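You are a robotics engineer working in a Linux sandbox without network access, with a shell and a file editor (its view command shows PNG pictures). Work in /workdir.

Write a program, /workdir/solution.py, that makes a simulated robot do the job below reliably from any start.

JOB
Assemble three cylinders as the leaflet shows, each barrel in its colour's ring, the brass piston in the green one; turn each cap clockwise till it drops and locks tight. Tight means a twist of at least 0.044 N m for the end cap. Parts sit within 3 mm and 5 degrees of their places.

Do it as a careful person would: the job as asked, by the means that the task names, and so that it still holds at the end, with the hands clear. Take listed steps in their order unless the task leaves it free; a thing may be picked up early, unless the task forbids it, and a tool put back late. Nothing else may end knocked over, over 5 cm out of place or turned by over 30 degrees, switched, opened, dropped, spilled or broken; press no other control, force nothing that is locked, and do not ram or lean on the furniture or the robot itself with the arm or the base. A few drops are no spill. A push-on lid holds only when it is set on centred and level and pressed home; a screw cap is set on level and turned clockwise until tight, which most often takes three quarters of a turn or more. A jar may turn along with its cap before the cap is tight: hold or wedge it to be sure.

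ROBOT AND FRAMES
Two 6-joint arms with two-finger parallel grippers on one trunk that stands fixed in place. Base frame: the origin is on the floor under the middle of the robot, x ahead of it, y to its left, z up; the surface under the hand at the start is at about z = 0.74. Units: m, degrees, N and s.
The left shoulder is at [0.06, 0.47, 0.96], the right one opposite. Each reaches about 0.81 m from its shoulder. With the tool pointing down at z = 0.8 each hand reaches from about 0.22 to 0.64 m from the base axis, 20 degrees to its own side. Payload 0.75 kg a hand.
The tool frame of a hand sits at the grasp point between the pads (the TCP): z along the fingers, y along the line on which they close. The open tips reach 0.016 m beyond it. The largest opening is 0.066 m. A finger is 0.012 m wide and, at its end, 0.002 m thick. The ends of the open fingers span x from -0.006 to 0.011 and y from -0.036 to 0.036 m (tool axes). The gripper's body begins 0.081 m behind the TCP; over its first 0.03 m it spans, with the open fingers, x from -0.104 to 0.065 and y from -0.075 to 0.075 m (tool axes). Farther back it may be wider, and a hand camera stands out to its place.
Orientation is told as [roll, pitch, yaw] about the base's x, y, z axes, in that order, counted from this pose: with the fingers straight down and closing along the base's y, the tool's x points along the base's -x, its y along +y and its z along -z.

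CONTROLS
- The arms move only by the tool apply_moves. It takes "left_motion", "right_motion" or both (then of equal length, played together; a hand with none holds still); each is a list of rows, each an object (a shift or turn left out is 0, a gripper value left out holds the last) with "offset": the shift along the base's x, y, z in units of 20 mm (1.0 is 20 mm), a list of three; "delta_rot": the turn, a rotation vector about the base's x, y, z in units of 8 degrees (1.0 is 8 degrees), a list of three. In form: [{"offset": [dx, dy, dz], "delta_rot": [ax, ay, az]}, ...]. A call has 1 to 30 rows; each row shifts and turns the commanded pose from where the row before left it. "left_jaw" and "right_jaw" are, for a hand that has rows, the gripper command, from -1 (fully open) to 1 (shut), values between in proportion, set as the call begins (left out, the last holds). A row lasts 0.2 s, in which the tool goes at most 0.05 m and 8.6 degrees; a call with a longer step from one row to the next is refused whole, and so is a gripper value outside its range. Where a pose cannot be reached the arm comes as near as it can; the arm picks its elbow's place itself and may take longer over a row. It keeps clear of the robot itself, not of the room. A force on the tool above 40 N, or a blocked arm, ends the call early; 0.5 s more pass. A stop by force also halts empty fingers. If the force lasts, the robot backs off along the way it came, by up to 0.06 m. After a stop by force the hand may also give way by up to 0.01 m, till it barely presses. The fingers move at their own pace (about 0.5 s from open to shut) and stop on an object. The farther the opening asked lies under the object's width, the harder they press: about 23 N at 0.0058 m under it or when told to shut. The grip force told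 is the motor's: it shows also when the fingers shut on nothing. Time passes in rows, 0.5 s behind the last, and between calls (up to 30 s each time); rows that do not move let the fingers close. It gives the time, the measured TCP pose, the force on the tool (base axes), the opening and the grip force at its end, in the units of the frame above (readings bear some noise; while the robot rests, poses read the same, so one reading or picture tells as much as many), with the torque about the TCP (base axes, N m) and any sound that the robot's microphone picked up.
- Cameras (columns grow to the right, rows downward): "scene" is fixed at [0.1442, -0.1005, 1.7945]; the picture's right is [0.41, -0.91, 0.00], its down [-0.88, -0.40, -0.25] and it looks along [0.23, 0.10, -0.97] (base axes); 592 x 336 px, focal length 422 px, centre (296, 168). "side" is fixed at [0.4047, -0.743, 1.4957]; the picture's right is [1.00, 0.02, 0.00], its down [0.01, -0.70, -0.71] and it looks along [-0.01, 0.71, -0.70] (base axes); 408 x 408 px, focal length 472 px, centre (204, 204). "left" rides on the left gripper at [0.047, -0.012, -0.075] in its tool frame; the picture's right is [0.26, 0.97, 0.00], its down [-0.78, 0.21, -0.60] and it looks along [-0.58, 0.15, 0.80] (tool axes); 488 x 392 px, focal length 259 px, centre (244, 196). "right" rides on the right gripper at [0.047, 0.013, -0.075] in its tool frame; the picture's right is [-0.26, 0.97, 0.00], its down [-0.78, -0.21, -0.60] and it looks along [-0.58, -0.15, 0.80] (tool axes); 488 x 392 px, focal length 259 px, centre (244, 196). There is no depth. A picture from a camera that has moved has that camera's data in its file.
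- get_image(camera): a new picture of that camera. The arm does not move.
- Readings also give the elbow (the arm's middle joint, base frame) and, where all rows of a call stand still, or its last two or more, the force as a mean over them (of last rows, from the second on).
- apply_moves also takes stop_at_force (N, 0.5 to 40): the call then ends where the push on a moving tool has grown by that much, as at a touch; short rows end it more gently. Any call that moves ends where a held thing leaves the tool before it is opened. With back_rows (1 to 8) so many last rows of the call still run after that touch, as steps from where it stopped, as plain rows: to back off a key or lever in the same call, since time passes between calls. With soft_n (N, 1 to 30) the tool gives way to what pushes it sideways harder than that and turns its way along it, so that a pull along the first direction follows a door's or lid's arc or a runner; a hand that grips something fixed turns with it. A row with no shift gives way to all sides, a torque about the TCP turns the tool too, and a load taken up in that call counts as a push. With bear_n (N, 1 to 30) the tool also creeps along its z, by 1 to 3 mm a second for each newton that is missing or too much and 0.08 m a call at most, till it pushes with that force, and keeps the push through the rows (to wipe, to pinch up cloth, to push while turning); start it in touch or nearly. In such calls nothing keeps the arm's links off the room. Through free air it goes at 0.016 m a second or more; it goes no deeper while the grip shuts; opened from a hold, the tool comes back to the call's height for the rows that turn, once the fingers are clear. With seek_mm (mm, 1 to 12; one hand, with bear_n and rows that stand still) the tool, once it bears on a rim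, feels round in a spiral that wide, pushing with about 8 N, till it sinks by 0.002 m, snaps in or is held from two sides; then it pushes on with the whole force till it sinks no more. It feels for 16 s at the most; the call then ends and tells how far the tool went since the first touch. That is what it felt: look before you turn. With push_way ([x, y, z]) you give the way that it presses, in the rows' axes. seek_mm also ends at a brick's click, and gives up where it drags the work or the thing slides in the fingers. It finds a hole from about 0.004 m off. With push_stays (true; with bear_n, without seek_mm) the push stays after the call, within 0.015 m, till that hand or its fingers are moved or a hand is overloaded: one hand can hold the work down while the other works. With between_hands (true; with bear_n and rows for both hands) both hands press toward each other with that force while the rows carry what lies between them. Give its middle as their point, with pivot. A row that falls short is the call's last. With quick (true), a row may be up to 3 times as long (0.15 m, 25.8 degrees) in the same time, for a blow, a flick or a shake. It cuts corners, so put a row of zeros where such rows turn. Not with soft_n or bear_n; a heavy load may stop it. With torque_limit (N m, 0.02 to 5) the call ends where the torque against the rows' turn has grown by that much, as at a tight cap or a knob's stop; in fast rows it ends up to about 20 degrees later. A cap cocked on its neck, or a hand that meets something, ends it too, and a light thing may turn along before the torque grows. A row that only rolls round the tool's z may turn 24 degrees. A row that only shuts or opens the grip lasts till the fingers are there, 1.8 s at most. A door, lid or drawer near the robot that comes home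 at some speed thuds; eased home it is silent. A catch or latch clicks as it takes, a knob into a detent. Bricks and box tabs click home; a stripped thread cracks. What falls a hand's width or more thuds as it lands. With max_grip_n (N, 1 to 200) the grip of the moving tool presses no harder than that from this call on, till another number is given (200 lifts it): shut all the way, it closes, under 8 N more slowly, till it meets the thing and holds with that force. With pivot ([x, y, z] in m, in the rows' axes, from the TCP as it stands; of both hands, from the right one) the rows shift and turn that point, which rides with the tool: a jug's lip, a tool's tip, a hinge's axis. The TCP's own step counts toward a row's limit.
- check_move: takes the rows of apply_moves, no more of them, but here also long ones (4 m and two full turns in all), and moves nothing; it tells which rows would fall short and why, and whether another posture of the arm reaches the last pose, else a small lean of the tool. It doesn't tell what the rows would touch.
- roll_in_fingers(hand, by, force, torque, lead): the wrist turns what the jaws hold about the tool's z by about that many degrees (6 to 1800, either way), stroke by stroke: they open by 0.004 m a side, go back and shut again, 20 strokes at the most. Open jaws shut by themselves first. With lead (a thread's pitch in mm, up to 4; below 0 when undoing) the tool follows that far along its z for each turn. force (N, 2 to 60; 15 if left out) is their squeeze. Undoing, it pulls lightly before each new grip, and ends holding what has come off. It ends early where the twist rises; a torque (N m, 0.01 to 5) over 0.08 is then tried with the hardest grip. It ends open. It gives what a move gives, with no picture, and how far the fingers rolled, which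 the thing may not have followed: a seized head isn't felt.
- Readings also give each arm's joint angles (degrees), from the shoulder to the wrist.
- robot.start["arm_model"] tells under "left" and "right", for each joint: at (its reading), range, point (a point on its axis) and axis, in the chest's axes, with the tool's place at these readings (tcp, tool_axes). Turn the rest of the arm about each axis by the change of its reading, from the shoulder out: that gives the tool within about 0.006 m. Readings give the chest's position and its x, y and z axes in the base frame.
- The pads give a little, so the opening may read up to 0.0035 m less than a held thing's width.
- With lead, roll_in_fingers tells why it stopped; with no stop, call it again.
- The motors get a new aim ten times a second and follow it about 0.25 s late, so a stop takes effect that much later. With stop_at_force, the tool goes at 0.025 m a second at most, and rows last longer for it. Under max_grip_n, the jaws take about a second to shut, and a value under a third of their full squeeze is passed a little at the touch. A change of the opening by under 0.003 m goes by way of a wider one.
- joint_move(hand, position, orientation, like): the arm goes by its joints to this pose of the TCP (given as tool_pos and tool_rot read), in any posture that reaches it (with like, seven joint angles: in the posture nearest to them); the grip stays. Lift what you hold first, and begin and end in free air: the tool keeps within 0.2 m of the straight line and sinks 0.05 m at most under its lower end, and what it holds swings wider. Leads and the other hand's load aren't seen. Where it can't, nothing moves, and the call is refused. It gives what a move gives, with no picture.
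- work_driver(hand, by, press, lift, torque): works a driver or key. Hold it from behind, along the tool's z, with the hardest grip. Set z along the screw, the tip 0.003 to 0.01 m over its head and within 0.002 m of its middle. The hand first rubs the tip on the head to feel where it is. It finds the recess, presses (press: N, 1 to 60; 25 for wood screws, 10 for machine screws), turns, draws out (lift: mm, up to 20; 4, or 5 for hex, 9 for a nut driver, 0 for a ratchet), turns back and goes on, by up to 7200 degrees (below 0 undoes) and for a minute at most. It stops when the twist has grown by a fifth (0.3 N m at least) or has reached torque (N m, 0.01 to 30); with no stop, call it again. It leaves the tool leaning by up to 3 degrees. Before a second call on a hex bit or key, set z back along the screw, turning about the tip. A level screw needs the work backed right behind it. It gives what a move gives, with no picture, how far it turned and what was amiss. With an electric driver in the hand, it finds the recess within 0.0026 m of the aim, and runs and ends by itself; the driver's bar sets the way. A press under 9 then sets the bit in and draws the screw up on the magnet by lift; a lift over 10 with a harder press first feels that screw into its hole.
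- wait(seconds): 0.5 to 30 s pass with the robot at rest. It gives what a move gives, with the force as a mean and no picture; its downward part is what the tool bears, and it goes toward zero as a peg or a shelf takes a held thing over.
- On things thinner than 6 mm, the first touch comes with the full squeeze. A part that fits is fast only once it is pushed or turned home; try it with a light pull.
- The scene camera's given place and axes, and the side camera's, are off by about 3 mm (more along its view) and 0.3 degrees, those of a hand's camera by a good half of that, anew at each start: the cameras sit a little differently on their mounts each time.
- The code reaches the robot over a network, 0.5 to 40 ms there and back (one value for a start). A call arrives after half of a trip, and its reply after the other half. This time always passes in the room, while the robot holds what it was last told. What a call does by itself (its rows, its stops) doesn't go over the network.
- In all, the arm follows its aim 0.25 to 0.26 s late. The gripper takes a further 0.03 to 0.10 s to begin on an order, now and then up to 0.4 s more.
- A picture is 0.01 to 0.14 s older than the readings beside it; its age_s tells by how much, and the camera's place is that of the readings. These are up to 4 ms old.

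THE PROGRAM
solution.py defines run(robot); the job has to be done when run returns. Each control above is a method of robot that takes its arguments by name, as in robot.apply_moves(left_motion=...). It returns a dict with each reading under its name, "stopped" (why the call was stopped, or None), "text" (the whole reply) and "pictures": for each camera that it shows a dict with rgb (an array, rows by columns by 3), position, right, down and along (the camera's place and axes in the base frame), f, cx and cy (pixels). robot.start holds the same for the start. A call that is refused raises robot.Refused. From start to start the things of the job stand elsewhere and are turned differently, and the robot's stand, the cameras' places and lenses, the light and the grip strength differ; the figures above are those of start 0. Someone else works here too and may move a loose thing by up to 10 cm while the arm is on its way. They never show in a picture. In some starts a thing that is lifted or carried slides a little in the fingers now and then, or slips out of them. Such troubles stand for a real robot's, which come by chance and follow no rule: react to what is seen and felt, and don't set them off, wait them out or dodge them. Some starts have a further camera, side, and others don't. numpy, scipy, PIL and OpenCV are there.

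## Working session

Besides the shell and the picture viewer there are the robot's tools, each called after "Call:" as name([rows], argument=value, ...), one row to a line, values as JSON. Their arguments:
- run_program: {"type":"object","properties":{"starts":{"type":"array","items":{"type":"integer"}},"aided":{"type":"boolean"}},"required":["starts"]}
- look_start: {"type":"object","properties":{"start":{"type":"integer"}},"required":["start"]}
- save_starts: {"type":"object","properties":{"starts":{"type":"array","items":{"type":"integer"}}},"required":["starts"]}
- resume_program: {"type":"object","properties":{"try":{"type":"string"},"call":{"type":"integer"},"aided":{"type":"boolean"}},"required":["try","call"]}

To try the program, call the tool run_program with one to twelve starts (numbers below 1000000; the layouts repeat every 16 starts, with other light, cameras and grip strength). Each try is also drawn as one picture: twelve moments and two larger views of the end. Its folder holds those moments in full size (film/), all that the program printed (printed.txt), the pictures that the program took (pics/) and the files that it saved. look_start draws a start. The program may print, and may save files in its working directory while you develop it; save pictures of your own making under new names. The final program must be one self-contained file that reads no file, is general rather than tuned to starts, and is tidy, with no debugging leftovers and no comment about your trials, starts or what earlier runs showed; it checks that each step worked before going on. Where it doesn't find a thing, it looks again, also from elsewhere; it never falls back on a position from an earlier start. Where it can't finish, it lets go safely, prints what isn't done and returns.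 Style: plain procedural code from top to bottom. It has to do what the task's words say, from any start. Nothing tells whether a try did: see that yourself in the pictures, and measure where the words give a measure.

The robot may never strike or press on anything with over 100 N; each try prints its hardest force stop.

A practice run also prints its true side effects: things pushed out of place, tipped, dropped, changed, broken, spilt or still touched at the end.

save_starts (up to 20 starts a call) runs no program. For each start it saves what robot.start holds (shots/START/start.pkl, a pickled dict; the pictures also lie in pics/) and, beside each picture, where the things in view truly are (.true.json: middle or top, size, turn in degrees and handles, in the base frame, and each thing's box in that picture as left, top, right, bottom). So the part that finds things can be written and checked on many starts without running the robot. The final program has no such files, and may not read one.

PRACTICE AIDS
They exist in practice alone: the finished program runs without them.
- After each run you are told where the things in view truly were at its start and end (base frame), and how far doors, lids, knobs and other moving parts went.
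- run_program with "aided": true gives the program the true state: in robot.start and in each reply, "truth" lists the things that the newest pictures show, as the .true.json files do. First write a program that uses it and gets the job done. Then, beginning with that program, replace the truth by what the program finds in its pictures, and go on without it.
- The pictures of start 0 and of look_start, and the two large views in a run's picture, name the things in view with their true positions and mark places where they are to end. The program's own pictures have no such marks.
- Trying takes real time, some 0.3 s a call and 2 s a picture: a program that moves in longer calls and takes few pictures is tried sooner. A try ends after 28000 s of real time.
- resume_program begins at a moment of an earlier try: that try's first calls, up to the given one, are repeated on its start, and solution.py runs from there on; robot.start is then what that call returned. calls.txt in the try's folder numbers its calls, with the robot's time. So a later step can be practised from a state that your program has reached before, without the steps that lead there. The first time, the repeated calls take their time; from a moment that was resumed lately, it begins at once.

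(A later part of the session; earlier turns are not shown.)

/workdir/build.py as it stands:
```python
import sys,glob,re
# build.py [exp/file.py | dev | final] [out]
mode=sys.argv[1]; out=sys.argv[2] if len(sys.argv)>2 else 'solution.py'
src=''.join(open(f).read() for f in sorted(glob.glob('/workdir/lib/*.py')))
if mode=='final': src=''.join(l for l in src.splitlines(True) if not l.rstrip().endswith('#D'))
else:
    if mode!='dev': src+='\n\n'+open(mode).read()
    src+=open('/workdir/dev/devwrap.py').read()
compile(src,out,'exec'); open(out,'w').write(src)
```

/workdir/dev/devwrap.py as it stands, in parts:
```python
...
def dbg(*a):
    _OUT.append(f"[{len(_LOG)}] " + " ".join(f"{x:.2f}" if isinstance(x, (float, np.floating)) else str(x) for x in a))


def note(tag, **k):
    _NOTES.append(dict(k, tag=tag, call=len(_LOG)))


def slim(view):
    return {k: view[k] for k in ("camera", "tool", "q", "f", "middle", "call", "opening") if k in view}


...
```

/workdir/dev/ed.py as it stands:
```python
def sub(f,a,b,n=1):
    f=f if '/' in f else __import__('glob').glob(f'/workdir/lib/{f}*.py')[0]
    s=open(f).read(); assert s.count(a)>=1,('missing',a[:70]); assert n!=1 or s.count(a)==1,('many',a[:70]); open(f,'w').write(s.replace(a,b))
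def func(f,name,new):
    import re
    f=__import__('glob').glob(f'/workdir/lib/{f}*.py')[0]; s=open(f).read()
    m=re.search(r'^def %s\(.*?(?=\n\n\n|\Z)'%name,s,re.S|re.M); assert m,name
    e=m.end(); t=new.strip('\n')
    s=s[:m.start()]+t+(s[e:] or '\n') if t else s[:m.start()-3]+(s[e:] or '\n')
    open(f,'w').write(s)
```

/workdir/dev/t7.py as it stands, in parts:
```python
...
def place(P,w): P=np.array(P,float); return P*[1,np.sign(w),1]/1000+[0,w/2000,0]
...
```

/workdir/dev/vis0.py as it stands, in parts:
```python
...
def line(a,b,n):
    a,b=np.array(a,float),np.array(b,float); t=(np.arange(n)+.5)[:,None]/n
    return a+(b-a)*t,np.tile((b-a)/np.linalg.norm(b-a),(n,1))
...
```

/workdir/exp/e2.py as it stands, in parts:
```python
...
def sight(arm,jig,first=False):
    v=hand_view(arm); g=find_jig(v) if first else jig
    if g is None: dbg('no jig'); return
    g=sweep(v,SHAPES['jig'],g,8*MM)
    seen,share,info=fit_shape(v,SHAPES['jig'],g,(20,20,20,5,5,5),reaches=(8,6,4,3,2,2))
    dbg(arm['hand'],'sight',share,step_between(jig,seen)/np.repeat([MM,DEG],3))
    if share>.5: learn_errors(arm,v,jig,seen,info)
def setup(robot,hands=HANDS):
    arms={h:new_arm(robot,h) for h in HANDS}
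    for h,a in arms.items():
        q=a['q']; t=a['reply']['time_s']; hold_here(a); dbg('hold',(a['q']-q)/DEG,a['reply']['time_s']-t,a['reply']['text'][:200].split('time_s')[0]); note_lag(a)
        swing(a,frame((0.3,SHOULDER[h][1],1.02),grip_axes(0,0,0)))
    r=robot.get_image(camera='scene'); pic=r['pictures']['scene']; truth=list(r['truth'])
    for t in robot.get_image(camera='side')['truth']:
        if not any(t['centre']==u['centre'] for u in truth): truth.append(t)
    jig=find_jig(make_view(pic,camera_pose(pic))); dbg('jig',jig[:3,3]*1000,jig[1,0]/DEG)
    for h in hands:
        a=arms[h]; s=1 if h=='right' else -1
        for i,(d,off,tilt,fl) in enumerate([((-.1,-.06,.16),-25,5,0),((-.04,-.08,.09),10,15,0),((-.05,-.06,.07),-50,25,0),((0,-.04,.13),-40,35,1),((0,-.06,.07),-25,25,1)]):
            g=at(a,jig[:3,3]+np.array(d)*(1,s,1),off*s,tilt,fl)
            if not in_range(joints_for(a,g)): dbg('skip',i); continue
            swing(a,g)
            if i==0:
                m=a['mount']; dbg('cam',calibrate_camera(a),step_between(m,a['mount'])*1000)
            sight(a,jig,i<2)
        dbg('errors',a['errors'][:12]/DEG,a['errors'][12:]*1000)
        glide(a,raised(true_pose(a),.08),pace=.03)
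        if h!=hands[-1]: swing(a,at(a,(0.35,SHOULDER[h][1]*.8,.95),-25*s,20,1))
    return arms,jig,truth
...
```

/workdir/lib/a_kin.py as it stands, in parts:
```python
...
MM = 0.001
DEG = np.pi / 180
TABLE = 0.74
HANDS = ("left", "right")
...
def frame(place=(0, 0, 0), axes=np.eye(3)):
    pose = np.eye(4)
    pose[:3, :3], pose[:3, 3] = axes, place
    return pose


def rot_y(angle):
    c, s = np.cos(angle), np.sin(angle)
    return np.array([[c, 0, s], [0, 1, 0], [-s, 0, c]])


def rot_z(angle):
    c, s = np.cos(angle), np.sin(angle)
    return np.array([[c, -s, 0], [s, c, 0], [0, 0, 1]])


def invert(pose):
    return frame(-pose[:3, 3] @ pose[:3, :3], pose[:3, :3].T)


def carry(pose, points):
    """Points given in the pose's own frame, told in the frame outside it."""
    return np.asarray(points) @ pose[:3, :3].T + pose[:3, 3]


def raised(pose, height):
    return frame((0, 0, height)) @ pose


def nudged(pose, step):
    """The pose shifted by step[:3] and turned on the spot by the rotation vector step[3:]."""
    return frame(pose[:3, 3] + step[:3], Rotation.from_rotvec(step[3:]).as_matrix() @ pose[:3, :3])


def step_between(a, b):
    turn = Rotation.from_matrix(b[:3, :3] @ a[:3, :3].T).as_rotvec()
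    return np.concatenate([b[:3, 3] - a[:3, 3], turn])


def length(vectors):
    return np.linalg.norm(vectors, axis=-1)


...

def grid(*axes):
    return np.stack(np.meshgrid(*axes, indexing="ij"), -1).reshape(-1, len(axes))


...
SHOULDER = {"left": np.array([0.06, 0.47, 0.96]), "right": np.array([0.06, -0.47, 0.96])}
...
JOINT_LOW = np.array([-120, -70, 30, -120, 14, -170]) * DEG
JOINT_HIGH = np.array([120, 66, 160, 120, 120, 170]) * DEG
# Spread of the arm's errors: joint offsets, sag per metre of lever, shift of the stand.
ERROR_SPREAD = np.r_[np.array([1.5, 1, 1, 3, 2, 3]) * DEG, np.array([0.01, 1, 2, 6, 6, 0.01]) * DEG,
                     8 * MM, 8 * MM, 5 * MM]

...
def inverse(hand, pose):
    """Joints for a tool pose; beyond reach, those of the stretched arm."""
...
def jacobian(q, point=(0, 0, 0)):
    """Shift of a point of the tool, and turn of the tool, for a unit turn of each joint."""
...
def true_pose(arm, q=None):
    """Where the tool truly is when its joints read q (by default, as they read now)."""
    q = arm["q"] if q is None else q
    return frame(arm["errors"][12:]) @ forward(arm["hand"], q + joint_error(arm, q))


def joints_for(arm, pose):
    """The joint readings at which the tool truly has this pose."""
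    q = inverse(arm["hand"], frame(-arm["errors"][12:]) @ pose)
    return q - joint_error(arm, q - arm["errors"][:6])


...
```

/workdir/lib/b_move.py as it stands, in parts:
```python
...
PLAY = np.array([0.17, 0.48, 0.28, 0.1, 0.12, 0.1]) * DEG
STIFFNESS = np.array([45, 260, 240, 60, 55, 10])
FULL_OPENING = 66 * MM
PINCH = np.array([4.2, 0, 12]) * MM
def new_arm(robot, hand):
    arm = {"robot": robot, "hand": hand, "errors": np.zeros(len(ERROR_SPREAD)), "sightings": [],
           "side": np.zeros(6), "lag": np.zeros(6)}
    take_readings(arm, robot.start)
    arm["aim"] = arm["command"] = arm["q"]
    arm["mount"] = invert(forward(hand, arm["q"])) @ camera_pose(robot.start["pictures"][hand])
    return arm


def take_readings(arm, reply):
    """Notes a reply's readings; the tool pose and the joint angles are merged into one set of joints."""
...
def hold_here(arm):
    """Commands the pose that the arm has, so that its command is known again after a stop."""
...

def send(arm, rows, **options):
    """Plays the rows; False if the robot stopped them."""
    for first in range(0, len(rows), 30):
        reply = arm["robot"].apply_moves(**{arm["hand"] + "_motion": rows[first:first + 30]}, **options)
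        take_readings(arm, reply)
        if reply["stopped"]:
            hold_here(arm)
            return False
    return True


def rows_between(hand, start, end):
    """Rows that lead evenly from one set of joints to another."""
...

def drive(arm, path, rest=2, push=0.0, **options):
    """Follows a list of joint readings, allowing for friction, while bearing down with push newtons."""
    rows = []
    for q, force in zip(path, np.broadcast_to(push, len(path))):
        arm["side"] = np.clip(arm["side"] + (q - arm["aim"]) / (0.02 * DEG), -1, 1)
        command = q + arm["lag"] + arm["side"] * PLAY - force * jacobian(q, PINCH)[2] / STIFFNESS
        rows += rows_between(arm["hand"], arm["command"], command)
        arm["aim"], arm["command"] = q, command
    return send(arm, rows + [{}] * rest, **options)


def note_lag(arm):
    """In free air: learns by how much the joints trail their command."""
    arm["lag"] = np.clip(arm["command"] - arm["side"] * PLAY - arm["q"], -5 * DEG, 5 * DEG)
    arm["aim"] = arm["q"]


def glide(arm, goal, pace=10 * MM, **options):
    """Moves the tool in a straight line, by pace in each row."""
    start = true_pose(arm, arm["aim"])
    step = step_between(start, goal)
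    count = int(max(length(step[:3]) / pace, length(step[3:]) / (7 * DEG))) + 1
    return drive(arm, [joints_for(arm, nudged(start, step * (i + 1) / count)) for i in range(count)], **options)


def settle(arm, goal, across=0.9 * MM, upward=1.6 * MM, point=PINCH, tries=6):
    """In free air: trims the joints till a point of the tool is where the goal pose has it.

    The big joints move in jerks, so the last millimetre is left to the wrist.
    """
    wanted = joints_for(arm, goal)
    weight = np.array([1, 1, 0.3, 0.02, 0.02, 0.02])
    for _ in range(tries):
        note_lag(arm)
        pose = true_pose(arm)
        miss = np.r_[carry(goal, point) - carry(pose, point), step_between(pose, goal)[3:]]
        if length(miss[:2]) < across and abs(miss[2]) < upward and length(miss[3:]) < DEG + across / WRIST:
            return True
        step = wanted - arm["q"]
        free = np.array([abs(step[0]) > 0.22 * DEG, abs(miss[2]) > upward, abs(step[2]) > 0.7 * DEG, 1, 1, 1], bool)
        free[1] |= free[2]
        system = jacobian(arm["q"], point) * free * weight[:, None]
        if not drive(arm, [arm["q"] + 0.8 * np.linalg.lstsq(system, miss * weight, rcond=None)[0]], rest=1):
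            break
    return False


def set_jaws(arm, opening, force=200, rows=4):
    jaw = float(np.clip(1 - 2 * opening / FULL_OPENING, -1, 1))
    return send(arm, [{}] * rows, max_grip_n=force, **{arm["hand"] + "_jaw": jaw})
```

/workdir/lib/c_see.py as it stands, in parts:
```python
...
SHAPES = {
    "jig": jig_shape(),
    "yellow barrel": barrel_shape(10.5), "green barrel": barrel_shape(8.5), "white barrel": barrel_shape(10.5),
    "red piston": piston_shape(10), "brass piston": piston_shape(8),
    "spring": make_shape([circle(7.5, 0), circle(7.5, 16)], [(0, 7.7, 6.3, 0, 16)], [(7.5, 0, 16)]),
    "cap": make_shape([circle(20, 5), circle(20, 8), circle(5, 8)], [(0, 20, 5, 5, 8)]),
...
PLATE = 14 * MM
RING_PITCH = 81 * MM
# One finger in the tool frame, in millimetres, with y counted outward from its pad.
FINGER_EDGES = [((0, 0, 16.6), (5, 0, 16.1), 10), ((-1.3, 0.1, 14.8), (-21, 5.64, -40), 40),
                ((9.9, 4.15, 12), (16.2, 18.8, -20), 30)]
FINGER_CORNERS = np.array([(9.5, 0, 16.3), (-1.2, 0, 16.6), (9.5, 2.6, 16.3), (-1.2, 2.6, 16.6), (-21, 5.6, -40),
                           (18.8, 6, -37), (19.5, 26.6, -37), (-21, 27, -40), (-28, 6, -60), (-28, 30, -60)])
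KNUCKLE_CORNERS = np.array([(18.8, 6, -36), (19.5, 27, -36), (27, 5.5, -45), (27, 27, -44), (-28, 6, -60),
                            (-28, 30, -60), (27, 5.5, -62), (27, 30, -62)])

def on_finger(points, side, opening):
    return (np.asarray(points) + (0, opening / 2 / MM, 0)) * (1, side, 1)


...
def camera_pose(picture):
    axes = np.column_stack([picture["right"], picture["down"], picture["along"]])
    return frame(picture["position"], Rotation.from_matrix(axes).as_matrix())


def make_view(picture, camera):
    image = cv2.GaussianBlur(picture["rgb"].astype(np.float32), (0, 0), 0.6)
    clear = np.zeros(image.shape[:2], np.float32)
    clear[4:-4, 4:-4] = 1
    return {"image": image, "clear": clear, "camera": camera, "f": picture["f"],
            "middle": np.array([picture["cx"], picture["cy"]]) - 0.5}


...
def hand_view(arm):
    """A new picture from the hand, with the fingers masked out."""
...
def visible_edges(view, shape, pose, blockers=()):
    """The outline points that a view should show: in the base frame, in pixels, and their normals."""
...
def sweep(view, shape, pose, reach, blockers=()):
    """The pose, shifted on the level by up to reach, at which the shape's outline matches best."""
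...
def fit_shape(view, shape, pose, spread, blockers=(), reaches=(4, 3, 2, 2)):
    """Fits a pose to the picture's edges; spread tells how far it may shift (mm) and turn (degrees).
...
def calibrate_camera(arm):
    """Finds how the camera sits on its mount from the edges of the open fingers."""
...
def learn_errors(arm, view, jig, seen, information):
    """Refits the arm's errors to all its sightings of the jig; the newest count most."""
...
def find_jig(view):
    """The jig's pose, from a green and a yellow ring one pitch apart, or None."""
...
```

View /workdir/v/a.png

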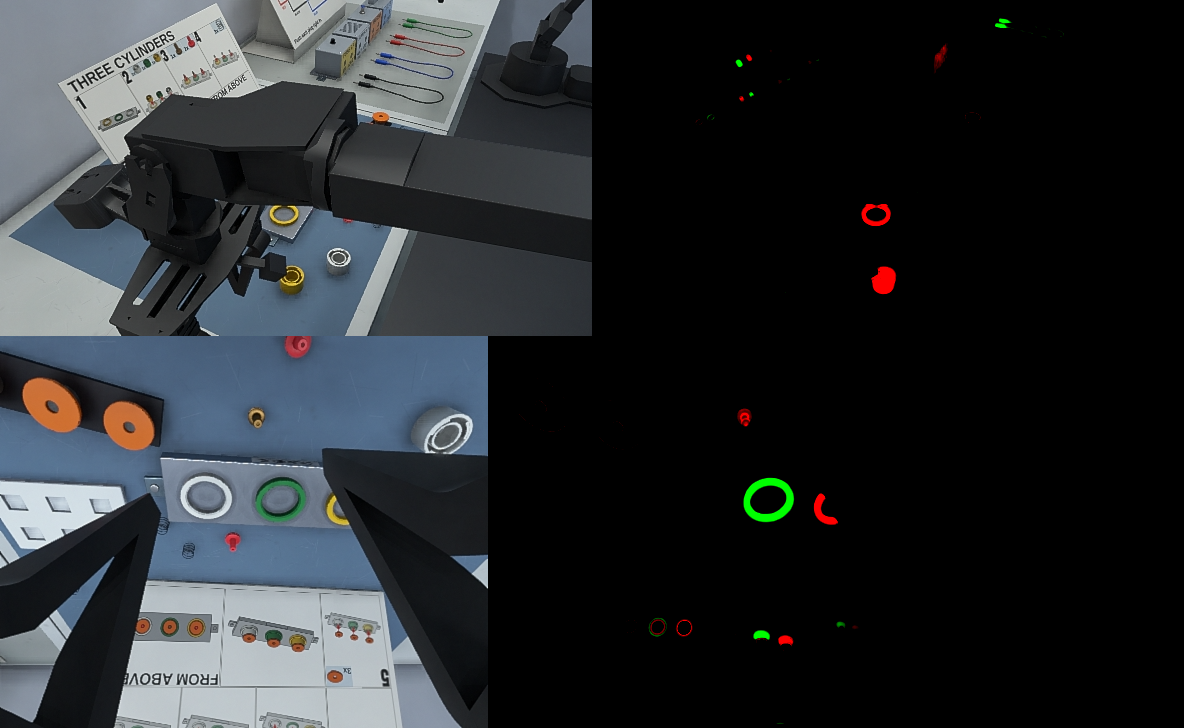

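```bash
cd /workdir && cp -r lib lib_old1 && cd dev && python3 - <<'EOF'
from ed import *
sub('a','''def rot_y(angle):''','''def rot_y(angle):''')
sub('a','''ERROR_SPREAD = np.r_[np.array([1.5, 1, 1, 3, 2, 3]) * DEG, np.array([0.01, 1, 2, 6, 6, 0.01]) * DEG,
                     8 * MM, 8 * MM, 5 * MM]''','''ERROR_SPREAD = np.r_[np.array([2, 1, 1, 3, 2, 3]) * DEG, np.array([0.01, 1, 2, 6, 6, 0.01]) * DEG,
                     12 * MM, 12 * MM, 5 * MM]''')
func('a','in_range','''def outward(arm, place):
    """Level axes whose x points from the arm's shoulder to the place."""
    return rot_z(bearing(place - SHOULDER[arm["hand"]]))''')
sub('a','''def grid(*axes):''','''def bearing(way):
    return np.arctan2(way[1], way[0])


def grid(*axes):''')
func('b','send','''def send(arm, rows, **options):
    for first in range(0, len(rows), 30):
        reply = arm["robot"].apply_moves(**{arm["hand"] + "_motion": rows[first:first + 30]}, **options)
        take_readings(arm, reply)
        if reply["stopped"]:
            hold_here(arm)
            raise RuntimeError(reply["stopped"])''')
func('b','drive','''def drive(arm, path, rest=2, push=0.0, **options):
    """Follows a list of joint readings, allowing for friction, while bearing down with push newtons."""
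    rows = []
    for q, force in zip(path, np.broadcast_to(push, len(path))):
        arm["side"] = np.clip(arm["side"] + (q - arm["aim"]) / (0.02 * DEG), -1, 1)
        if force:
            arm["side"][1] = 1
        command = q + arm["lag"] + arm["side"] * PLAY - force * jacobian(q, PINCH)[2] / STIFFNESS
        rows += rows_between(arm["hand"], arm["command"], command)
        arm["aim"], arm["command"] = q, command
    send(arm, rows + [{}] * rest, **options)''')
sub('b','    return drive(arm, [joints_for','    drive(arm, [joints_for')
sub('b','''        if not drive(arm, [arm["q"] + 0.8 * np.linalg.lstsq(system, miss * weight, rcond=None)[0]], rest=1):
            break
''','''        drive(arm, [arm["q"] + 0.8 * np.linalg.lstsq(system, miss * weight, rcond=None)[0]], rest=1)
''')
sub('b','    return send(arm, [{}] * rows','    send(arm, [{}] * rows')
sub('b','"side": np.zeros(6), "lag": np.zeros(6)}','"side": np.zeros(6), "lag": np.zeros(6), "held": None, "parked": False}')
EOF
cat > ../lib/e_plan.py <<'EOF'


# ---------------------------------------------------------------- planning

YAWS = np.arange(0, 360, 10) * DEG
TILTS = np.array([-40, -34, -27, -20, -10, 0, 10, 20, 30, 40]) * DEG
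SIGHT = np.array([-0.44, 0, 0.9])
HOPELESS = 60.0
BODY = np.vstack([grid([-104, -62], np.linspace(-75, 75, 5), [-95, -140]),
                  grid([-20, 22, 65], np.linspace(-75, 75, 5), [-81]), grid([38, 60], [-24, 0, 24], [-68]),
                  grid([-40, 40], [-40, 40], [-160, -230])]) * MM
FINGER = np.vstack([tip + np.linspace(0, 1, 9)[:, None] ** 1.6 * np.subtract(root, tip) for tip, root in [
    ((-1.2, 0, 16.6), (-21, 5.6, -40)), ((-1.2, 2.6, 16.6), (-21, 27, -40)), ((4, 2.6, 16.5), (0, 27, -40)),
    ((10, 2.6, 16.4), (20, 27, -40)), ((10, 0, 16.4), (20, 6, -40))]])
# An obstacle is an upright box with rounded corners: x, y, yaw, half length, half width, radius, top.
ROBOT_STAND = (-0.33, 0, 0, 0.5, 1, 0, TABLE + 0.09)


def box(pose, half_length, half_width, radius, height):
    return (*pose[:2, 3], bearing(pose[:, 0]), half_length, half_width, radius, pose[2, 3] + height)


def obstacles(world, but=None):
    """All that stands on the table, but for the parts at one place."""
    boxes = [ROBOT_STAND]
    if world["jig"] is not None:
        boxes += [box(world["jig"], 0.04, 0.126, 0, 0)]
        boxes += [box(ring_pose(world["jig"], ring), 0, 0, 27.2 * MM, 7.8 * MM) for ring in RINGS]
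    if world["leaflet"] is not None:
        boxes += [box(world["leaflet"], LEAFLET[0] * (1 - level), LEAFLET[1], 0, LEAFLET[2] * (level + 0.1))
                  for level in np.arange(0, 1, 0.1)]
    if world["stand"] is not None:
        boxes += [box(world["stand"], 0.08, 0.022, 0, 20 * MM)]
    for part in world["loose"] + world["fitted"]:
        if but is None or length(part["pose"][:2, 3] - but[:2]) > 6 * MM:
            size = SIZES[part["kind"]]
            boxes += [box(part["pose"], 0, 0, size[0], size[1])]
    return np.array(boxes)


def gap(points, boxes):
    """The least distance between the points and the boxes; below zero if a point is inside one."""
    x, y, yaw, half_length, half_width, radius, top = boxes.T
    dx, dy = points[:, :1] - x, points[:, 1:2] - y
    a = abs(dx * np.cos(yaw) + dy * np.sin(yaw)) - half_length
    b = abs(dy * np.cos(yaw) - dx * np.sin(yaw)) - half_width
    beside = np.hypot(np.maximum(a, 0), np.maximum(b, 0)) + np.minimum(np.maximum(a, b), 0) - radius
    return np.maximum(beside, points[:, 2:] - top).min()


def finger_gap(pose, opening, boxes):
    return gap(carry(pose, np.vstack([on_finger(FINGER, side, opening) for side in (-1, 1)]) * MM), boxes)


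def body_gap(pose, boxes):
    points = carry(pose, BODY)
    return min(gap(points, boxes), points[:, 2].min() - TABLE - 8 * MM)


def hand_pose(place, yaw, tilt, back=0.0):
    """The pose that pinches at the place, or stands back from it along the camera's line of sight.

    The fingers close on the level; with a tilt below zero the camera is on the upper side.
    """
    axes = rot_z(yaw) @ rot_y(np.pi - tilt)
    return frame(place - axes @ (PINCH + back * SIGHT), axes)


def strain(arm, pose, opening, boxes):
    """How awkward a pose is: a stretched arm, a straight wrist, joints near their ends, little room."""
    q = joints_for(arm, pose)
    spare = np.minimum(q - JOINT_LOW, JOINT_HIGH - q) / DEG
    if spare.min() < 0:
        return HOPELESS
    lacks = np.r_[(np.array([10, 6, 25, 30, 18, 12]) - spare) / (5, 3, 12, 20, 9, 6),
                  (7 - finger_gap(pose, opening, boxes) / MM) / 2, (20 - body_gap(pose, boxes) / MM) / 4]
    return min(np.sum(np.maximum(lacks, 0) ** 2) + 0.2 * q[3] ** 2, HOPELESS)


def detour(arm, pose):
    return 0.15 * abs(inverse(arm["hand"], pose) - arm["q"]).max() + 0.3 * arm["parked"]


def route(arm, goal, boxes):
    """Joints that lead up, across and down to the goal, as low as is clear of the obstacles."""
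    start = true_pose(arm, arm["aim"])
    margin = 0.015 if arm["held"] is None else 0.03
    best_room, best_path = -1.0, None
    for height, inward in sorted(grid([0.07, 0.09, 0.12, 0.17, 0.32], [0, 0.06, 0.12]), key=sum):
        ends = [raised(pose, max(TABLE + height - pose[2, 3], 0)) for pose in (start, goal)]
        first, last = (joints_for(arm, pose) for pose in ends)
        poses = []
        for t in np.linspace(0, 1, len(rows_between(arm["hand"], first, last)) + 2):
            pose = true_pose(arm, first + t * (last - first))
            pose[:3, 3] -= inward * np.sin(np.pi * t) * outward(arm, pose[:3, 3])[:, 0]
            pose[2, 3] = (1 - t) * ends[0][2, 3] + t * ends[1][2, 3]
            poses.append(pose)
        path = np.array([joints_for(arm, pose) for pose in poses])
        room = min(min(finger_gap(pose, arm["opening"], boxes) - margin, body_gap(pose, boxes) - 0.02)
                   for pose in poses[1:-1])
        room -= max(np.max(JOINT_LOW - path), np.max(path - JOINT_HIGH), 3 * DEG) - 3 * DEG
        if room > best_room:
            best_room, best_path = room, path
        if room >= 0:
            break
    return best_path


def travel(world, arm, goal, opening=None):
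    """Takes the hand to a pose in free air, with the other arm out of the way."""
    for other in world["arms"]:
        if other is not arm:
            park(world, other)
    arm["parked"] = False
    follow_route(world, arm, goal, opening)


def follow_route(world, arm, goal, opening=None):
    across = route(arm, goal, obstacles(world))
    up = line(arm, true_pose(arm, arm["aim"]), true_pose(arm, across[0]), 0.02)
    down = line(arm, true_pose(arm, across[-1]), goal, 0.015)
    drive(arm, [*up, *across, *down], **({} if opening is None else jaw_order(arm, opening)))
    note_lag(arm)


def park(world, arm):
    if not arm["parked"]:
        side = np.sign(SHOULDER[arm["hand"]][1])
        follow_route(world, arm, hand_pose(np.array([0.36, 0.44 * side, TABLE + 0.29]), 0, 0))
        arm["parked"] = True


def viewpoint(world, arms, place, back, yaws=YAWS[::2], tilts=TILTS, best_tilt=-27 * DEG):
    """The arm and the pose that suit best for a look at the place."""
    boxes = obstacles(world)
    options = []
    for arm, yaw, tilt in itertools.product(arms, yaws, tilts):
        pose = hand_pose(place, yaw, tilt, back)
        cost = strain(arm, pose, FULL_OPENING, boxes) + detour(arm, pose) + 3 * abs(tilt - best_tilt)
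        options.append((cost, arm, pose))
    cost, arm, pose = min(options, key=lambda option: option[0])
    return (arm, pose) if cost < HOPELESS / 3 else (None, None)
EOF
python3 - <<'EOF'
from ed import *
func('b','glide','''def line(arm, start, goal, pace):
    """Joints that lead the tool in a straight line, by pace at a time."""
    step = step_between(start, goal)
    count = int(max(length(step[:3]) / pace, length(step[3:]) / (7 * DEG))) + 1
    return [joints_for(arm, nudged(start, step * (i + 1) / count)) for i in range(count)]


def glide(arm, goal, pace=10 * MM, **options):
    drive(arm, line(arm, true_pose(arm, arm["aim"]), goal, pace), **options)''')
func('b','set_jaws','''def jaw_order(arm, opening, force=200):
    return {arm["hand"] + "_jaw": float(np.clip(1 - 2 * opening / FULL_OPENING, -1, 1)), "max_grip_n": force}


def set_jaws(arm, opening, force=200, rows=4):
    send(arm, [{}] * rows, **jaw_order(arm, opening, force))''')
sub('c','''RING_PITCH = 81 * MM
''','''RING_PITCH = 81 * MM
RINGS = {"yellow": 1, "green": 0, "white": -1}
# Radius and height of each kind of part.
SIZES = {kind: (shape["tubes"][:, 1].max(), shape["tubes"][:, 4].max()) for kind, shape in SHAPES.items()}
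# Half the depth, half the width and the height of the leaflet, which stands like a tent.
LEAFLET = np.array([96.5, 210, 265]) * MM
''')
sub('c','''def on_finger(''','''def ring_pose(jig, ring):
    return jig @ frame((0, RINGS[ring] * RING_PITCH, 0))


def on_finger(''')
EOF
cat > ../lib/f_survey.py <<'EOF'


# ---------------------------------------------------------------- looking round

def blockers_in(world, arm, view):
    """The fitted parts and the part in the hand, as shapes and poses."""
    parts = [(SHAPES[part["kind"]], part["pose"]) for part in world["fitted"] if part["kind"] != "spring"]
    if arm["held"] is not None:
        parts.append((SHAPES[arm["held"]["kind"]], view["tool"] @ arm["held"]["pose"]))
    return parts


def look(world, arm):
    """A view from the hand. If it shows the jig, the arm's errors are learnt anew from that."""
    view = hand_view(arm)
    view["jig"] = None
    if world["jig"] is None:
        world["jig"] = find_jig(view)
    green = len(arm["sightings"]) < 5
    guess = find_jig(view) if green else None
    if guess is None and arm["sightings"]:
        guess = world["jig"]
    blockers = blockers_in(world, arm, view)
    if guess is None or len(visible_edges(view, SHAPES["jig"], guess, blockers)[0]) < (300 if green else 120):
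        return view
    guess = sweep(view, SHAPES["jig"], guess, 8 * MM if green else 4 * MM, blockers)
    spread, reaches = ((20, 20, 20, 5, 5, 5), (6, 4, 3, 2, 2)) if green else ((4, 4, 4, 1.5, 1.5, 1.5), (3, 3, 2, 2))
    seen, share, information = fit_shape(view, SHAPES["jig"], guess, spread, blockers, reaches)
    dbg("  jig", arm["hand"], share, step_between(world["jig"], seen) / np.repeat([MM, DEG], 3))  #D
    if share > 0.55:
        learn_errors(arm, view, world["jig"], seen, information)
        change = true_pose(arm) @ invert(view["tool"])
        view.update(tool=change @ view["tool"], camera=change @ view["camera"], jig=change @ seen)
    return view


def look_at(world, arms, place, back, **choice):
    """Goes to look at a place with one of these arms; gives the arm and its view, or None twice."""
    arm, pose = viewpoint(world, arms, np.array(place), back, **choice)
    if arm is None:
        return None, None
    travel(world, arm, pose, FULL_OPENING)
    return arm, look(world, arm)
EOF
cat > ../exp/x.py <<'EOF'
def run(robot):
    world={"robot":robot,"arms":[new_arm(robot,h) for h in HANDS],"jig":None,"leaflet":None,"stand":None,"loose":[],"fitted":[]}
    pic=robot.start['pictures']['scene']; world['jig']=find_jig(make_view(pic,camera_pose(pic)))
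    for a in world['arms']:
        hold_here(a); note_lag(a); park(world,a)
    pic=robot.get_image(camera='scene')['pictures']['scene']; v=make_view(pic,camera_pose(pic)); v['call']=len(_LOG); note('scene',view=slim(v))
    if world['jig'] is None: world['jig']=find_jig(v)
    dbg('jig',world['jig'] is not None and world['jig'][:3,3])
    for a in world['arms']:
        s=np.sign(SHOULDER[a['hand']][1])
        _,p=viewpoint(world,[a],np.array([.42,0,TABLE]),.29); travel(world,a,p,FULL_OPENING); m=a['mount']; dbg('cam',calibrate_camera(a),step_between(m,a['mount'])[:3]*1000)
        v=look(world,a); note('high',view=slim(v))
        for pl in ((.33,.25*s,TABLE),(.6,.27*s,TABLE)):
            _,v=look_at(world,[a],pl,.29); note('high',view=slim(v))
        J=world['jig']; world['leaflet']=frame((J[0,3]+.2,J[1,3],TABLE))
        az=bearing(J[:3,3]-SHOULDER[a['hand']])
        for dy,back,off,tilt in ((.04,.13,-140,-35),(.06,.06,155,-25),(.04,.07,50,25),(.06,.1,-10,10)):
            _,v=look_at(world,[a],J[:3,3]+(0,dy*s,0),back,yaws=az+s*(off+np.arange(-20,21,10))*DEG,best_tilt=tilt*DEG)
            if v is None: dbg('skip')
            else: note('low',view=slim(v)); dbg('q',a['q']/DEG)
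        dbg('errors',a['errors'][:12]/DEG,a['errors'][12:]*1000)
EOF
cd .. && python3 build.py exp/x.py
```

```text
(no output)
```

Call:
run_program(starts=[5], aided=true)

```text
start 5: the program ran to its end; ended at 89 s after 40 calls; force stops 0; side effects: none; picture: runs/019_start5/film.png
truly, at the start (base frame, m): wide-bore barrel middle [0.343, 0.224, 0.752], turned -179.0 degrees; large piston middle [0.312, 0.042, 0.751], turned -76.0 degrees; coil spring middle [0.258, 0.035, 0.748], turned -170.0 degrees; narrow-bore barrel middle [0.268, -0.063, 0.752], turned 143.0 degrees; small piston middle [0.349, -0.025, 0.751], turned 125.0 degrees; coil spring middle [0.247, -0.256, 0.748], turned 125.0 degrees; wide-bore barrel middle [0.288, 0.156, 0.752], turned 125.0 degrees; large piston middle [0.467, 0.199, 0.751], turned -134.0 degrees; coil spring middle [0.296, -0.28, 0.748], turned -106.0 degrees; end cap middle [0.377, -0.173, 0.764], turned -101.0 degrees; end cap middle [0.366, -0.23, 0.764], turned -66.0 degrees; end cap middle [0.355, -0.287, 0.764], turned -31.0 degrees; cap stand middle [0.366, -0.23, 0.752], turned -101.0 degrees; small parts tray middle [0.47, -0.225, 0.744], turned -90.0 degrees
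truly, at the end (base frame, m): wide-bore barrel middle [0.343, 0.224, 0.752], turned -179.0 degrees; large piston middle [0.312, 0.042, 0.751], turned -76.0 degrees; coil spring middle [0.258, 0.035, 0.748], turned -170.0 degrees; narrow-bore barrel middle [0.268, -0.063, 0.752], turned 143.0 degrees; small piston middle [0.349, -0.025, 0.751], turned 125.0 degrees; coil spring middle [0.247, -0.256, 0.748], turned 125.0 degrees; wide-bore barrel middle [0.288, 0.156, 0.752], turned 125.0 degrees; large piston middle [0.467, 0.199, 0.751], turned -134.0 degrees; coil spring middle [0.296, -0.28, 0.748], turned -106.0 degrees; end cap middle [0.377, -0.173, 0.764], turned -101.0 degrees; end cap middle [0.366, -0.23, 0.764], turned -66.0 degrees; end cap middle [0.355, -0.287, 0.764], turned -31.0 degrees; cap stand middle [0.366, -0.23, 0.752], turned -101.0 degrees; small parts tray middle [0.47, -0.225, 0.744], turned -90.0 degrees; red tape gun middle [0.409, 0.519, 0.769], turned 10.0 degrees; leaflet middle [0.703, 0.005, 0.873], turned -94.0 degrees
truly, parts that move: brown carton right wall turns from 90 (shut) to 0 (open) degrees: 2 at the start, 2 to 2 on the way, 2 at the end
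calls 40 real 35 cpu 2
```

```bash
cd /workdir; cut -c1-200 runs/019_start5/dbg.txt
```

```text
[5] jig [0.42 0.02 0.75]
[7] cam True [1.8  1.15 0.42]
[8]   jig left 0.92 [  9.19  13.11 -11.96   3.15  -1.6   -2.01]
[12]   jig left 0.94 [-0.67 -3.18  1.55  0.36 -0.28 -0.01]
[15]   jig left 0.89 [ 4.04  3.17  2.47  0.54 -1.05  0.23]
[15] q [-63.13  34.59  79.8   39.59  61.09  92.48]
[18]   jig left 0.93 [ 1.92  0.21  2.66 -0.39 -0.56  0.19]
[18] q [ -39.37   37.21   86.91  -28.68   47.19 -100.1 ]
[20]   jig left 0.92 [-0.68  0.73  0.34  0.11 -0.24 -0.1 ]
[20] q [-56.14  33.01  94.56  21.36  38.94 -47.42]
[22]   jig left 0.96 [-0.24  0.42  0.01  0.45  0.02  0.16]
[22] q [-49.3   27.61  94.52   4.47  50.09  -6.42]
[22] errors [ 0.81  0.71 -0.45 -2.95 -1.05 -1.24  0.   -0.55 -2.5   1.64  2.88 -0.  ] [-5.62  9.35  2.85]
[25] cam True [ 1.61 -1.13 -1.75]
[26]   jig right 0.87 [-8.55  6.05 -2.41  1.55  1.19 -3.17]
[30]   jig right 0.92 [ 0.11  1.65  2.76 -0.82 -0.46  0.25]
[33]   jig right 0.88 [ 2.71  0.34  2.62  0.1  -0.2  -0.4 ]
[33] q [ 64.9   38.19  72.38 -35.76  61.71 -89.59]
[36]   jig right 0.90 [ 0.03  0.61  2.34  0.61 -0.14  0.02]
[36] q [ 41.66  40.69  78.97  31.    48.19 106.82]
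[38]   jig right 0.90 [-0.85 -0.35  1.57  0.16  0.15  0.1 ]
[38] q [ 59.77  38.58  83.22 -18.99  45.49  62.81]
[40]   jig right 0.93 [-0.01  0.1   0.66 -0.12  0.4  -0.07]
[40] q [51.41 31.43 87.72 -1.59 50.91 12.62]
[40] errors [ 0.05  0.86  0.38 -0.67  0.37 -3.34  0.   -0.55 -2.43  0.69  1.79  0.  ] [2.21 0.13 4.79]
```

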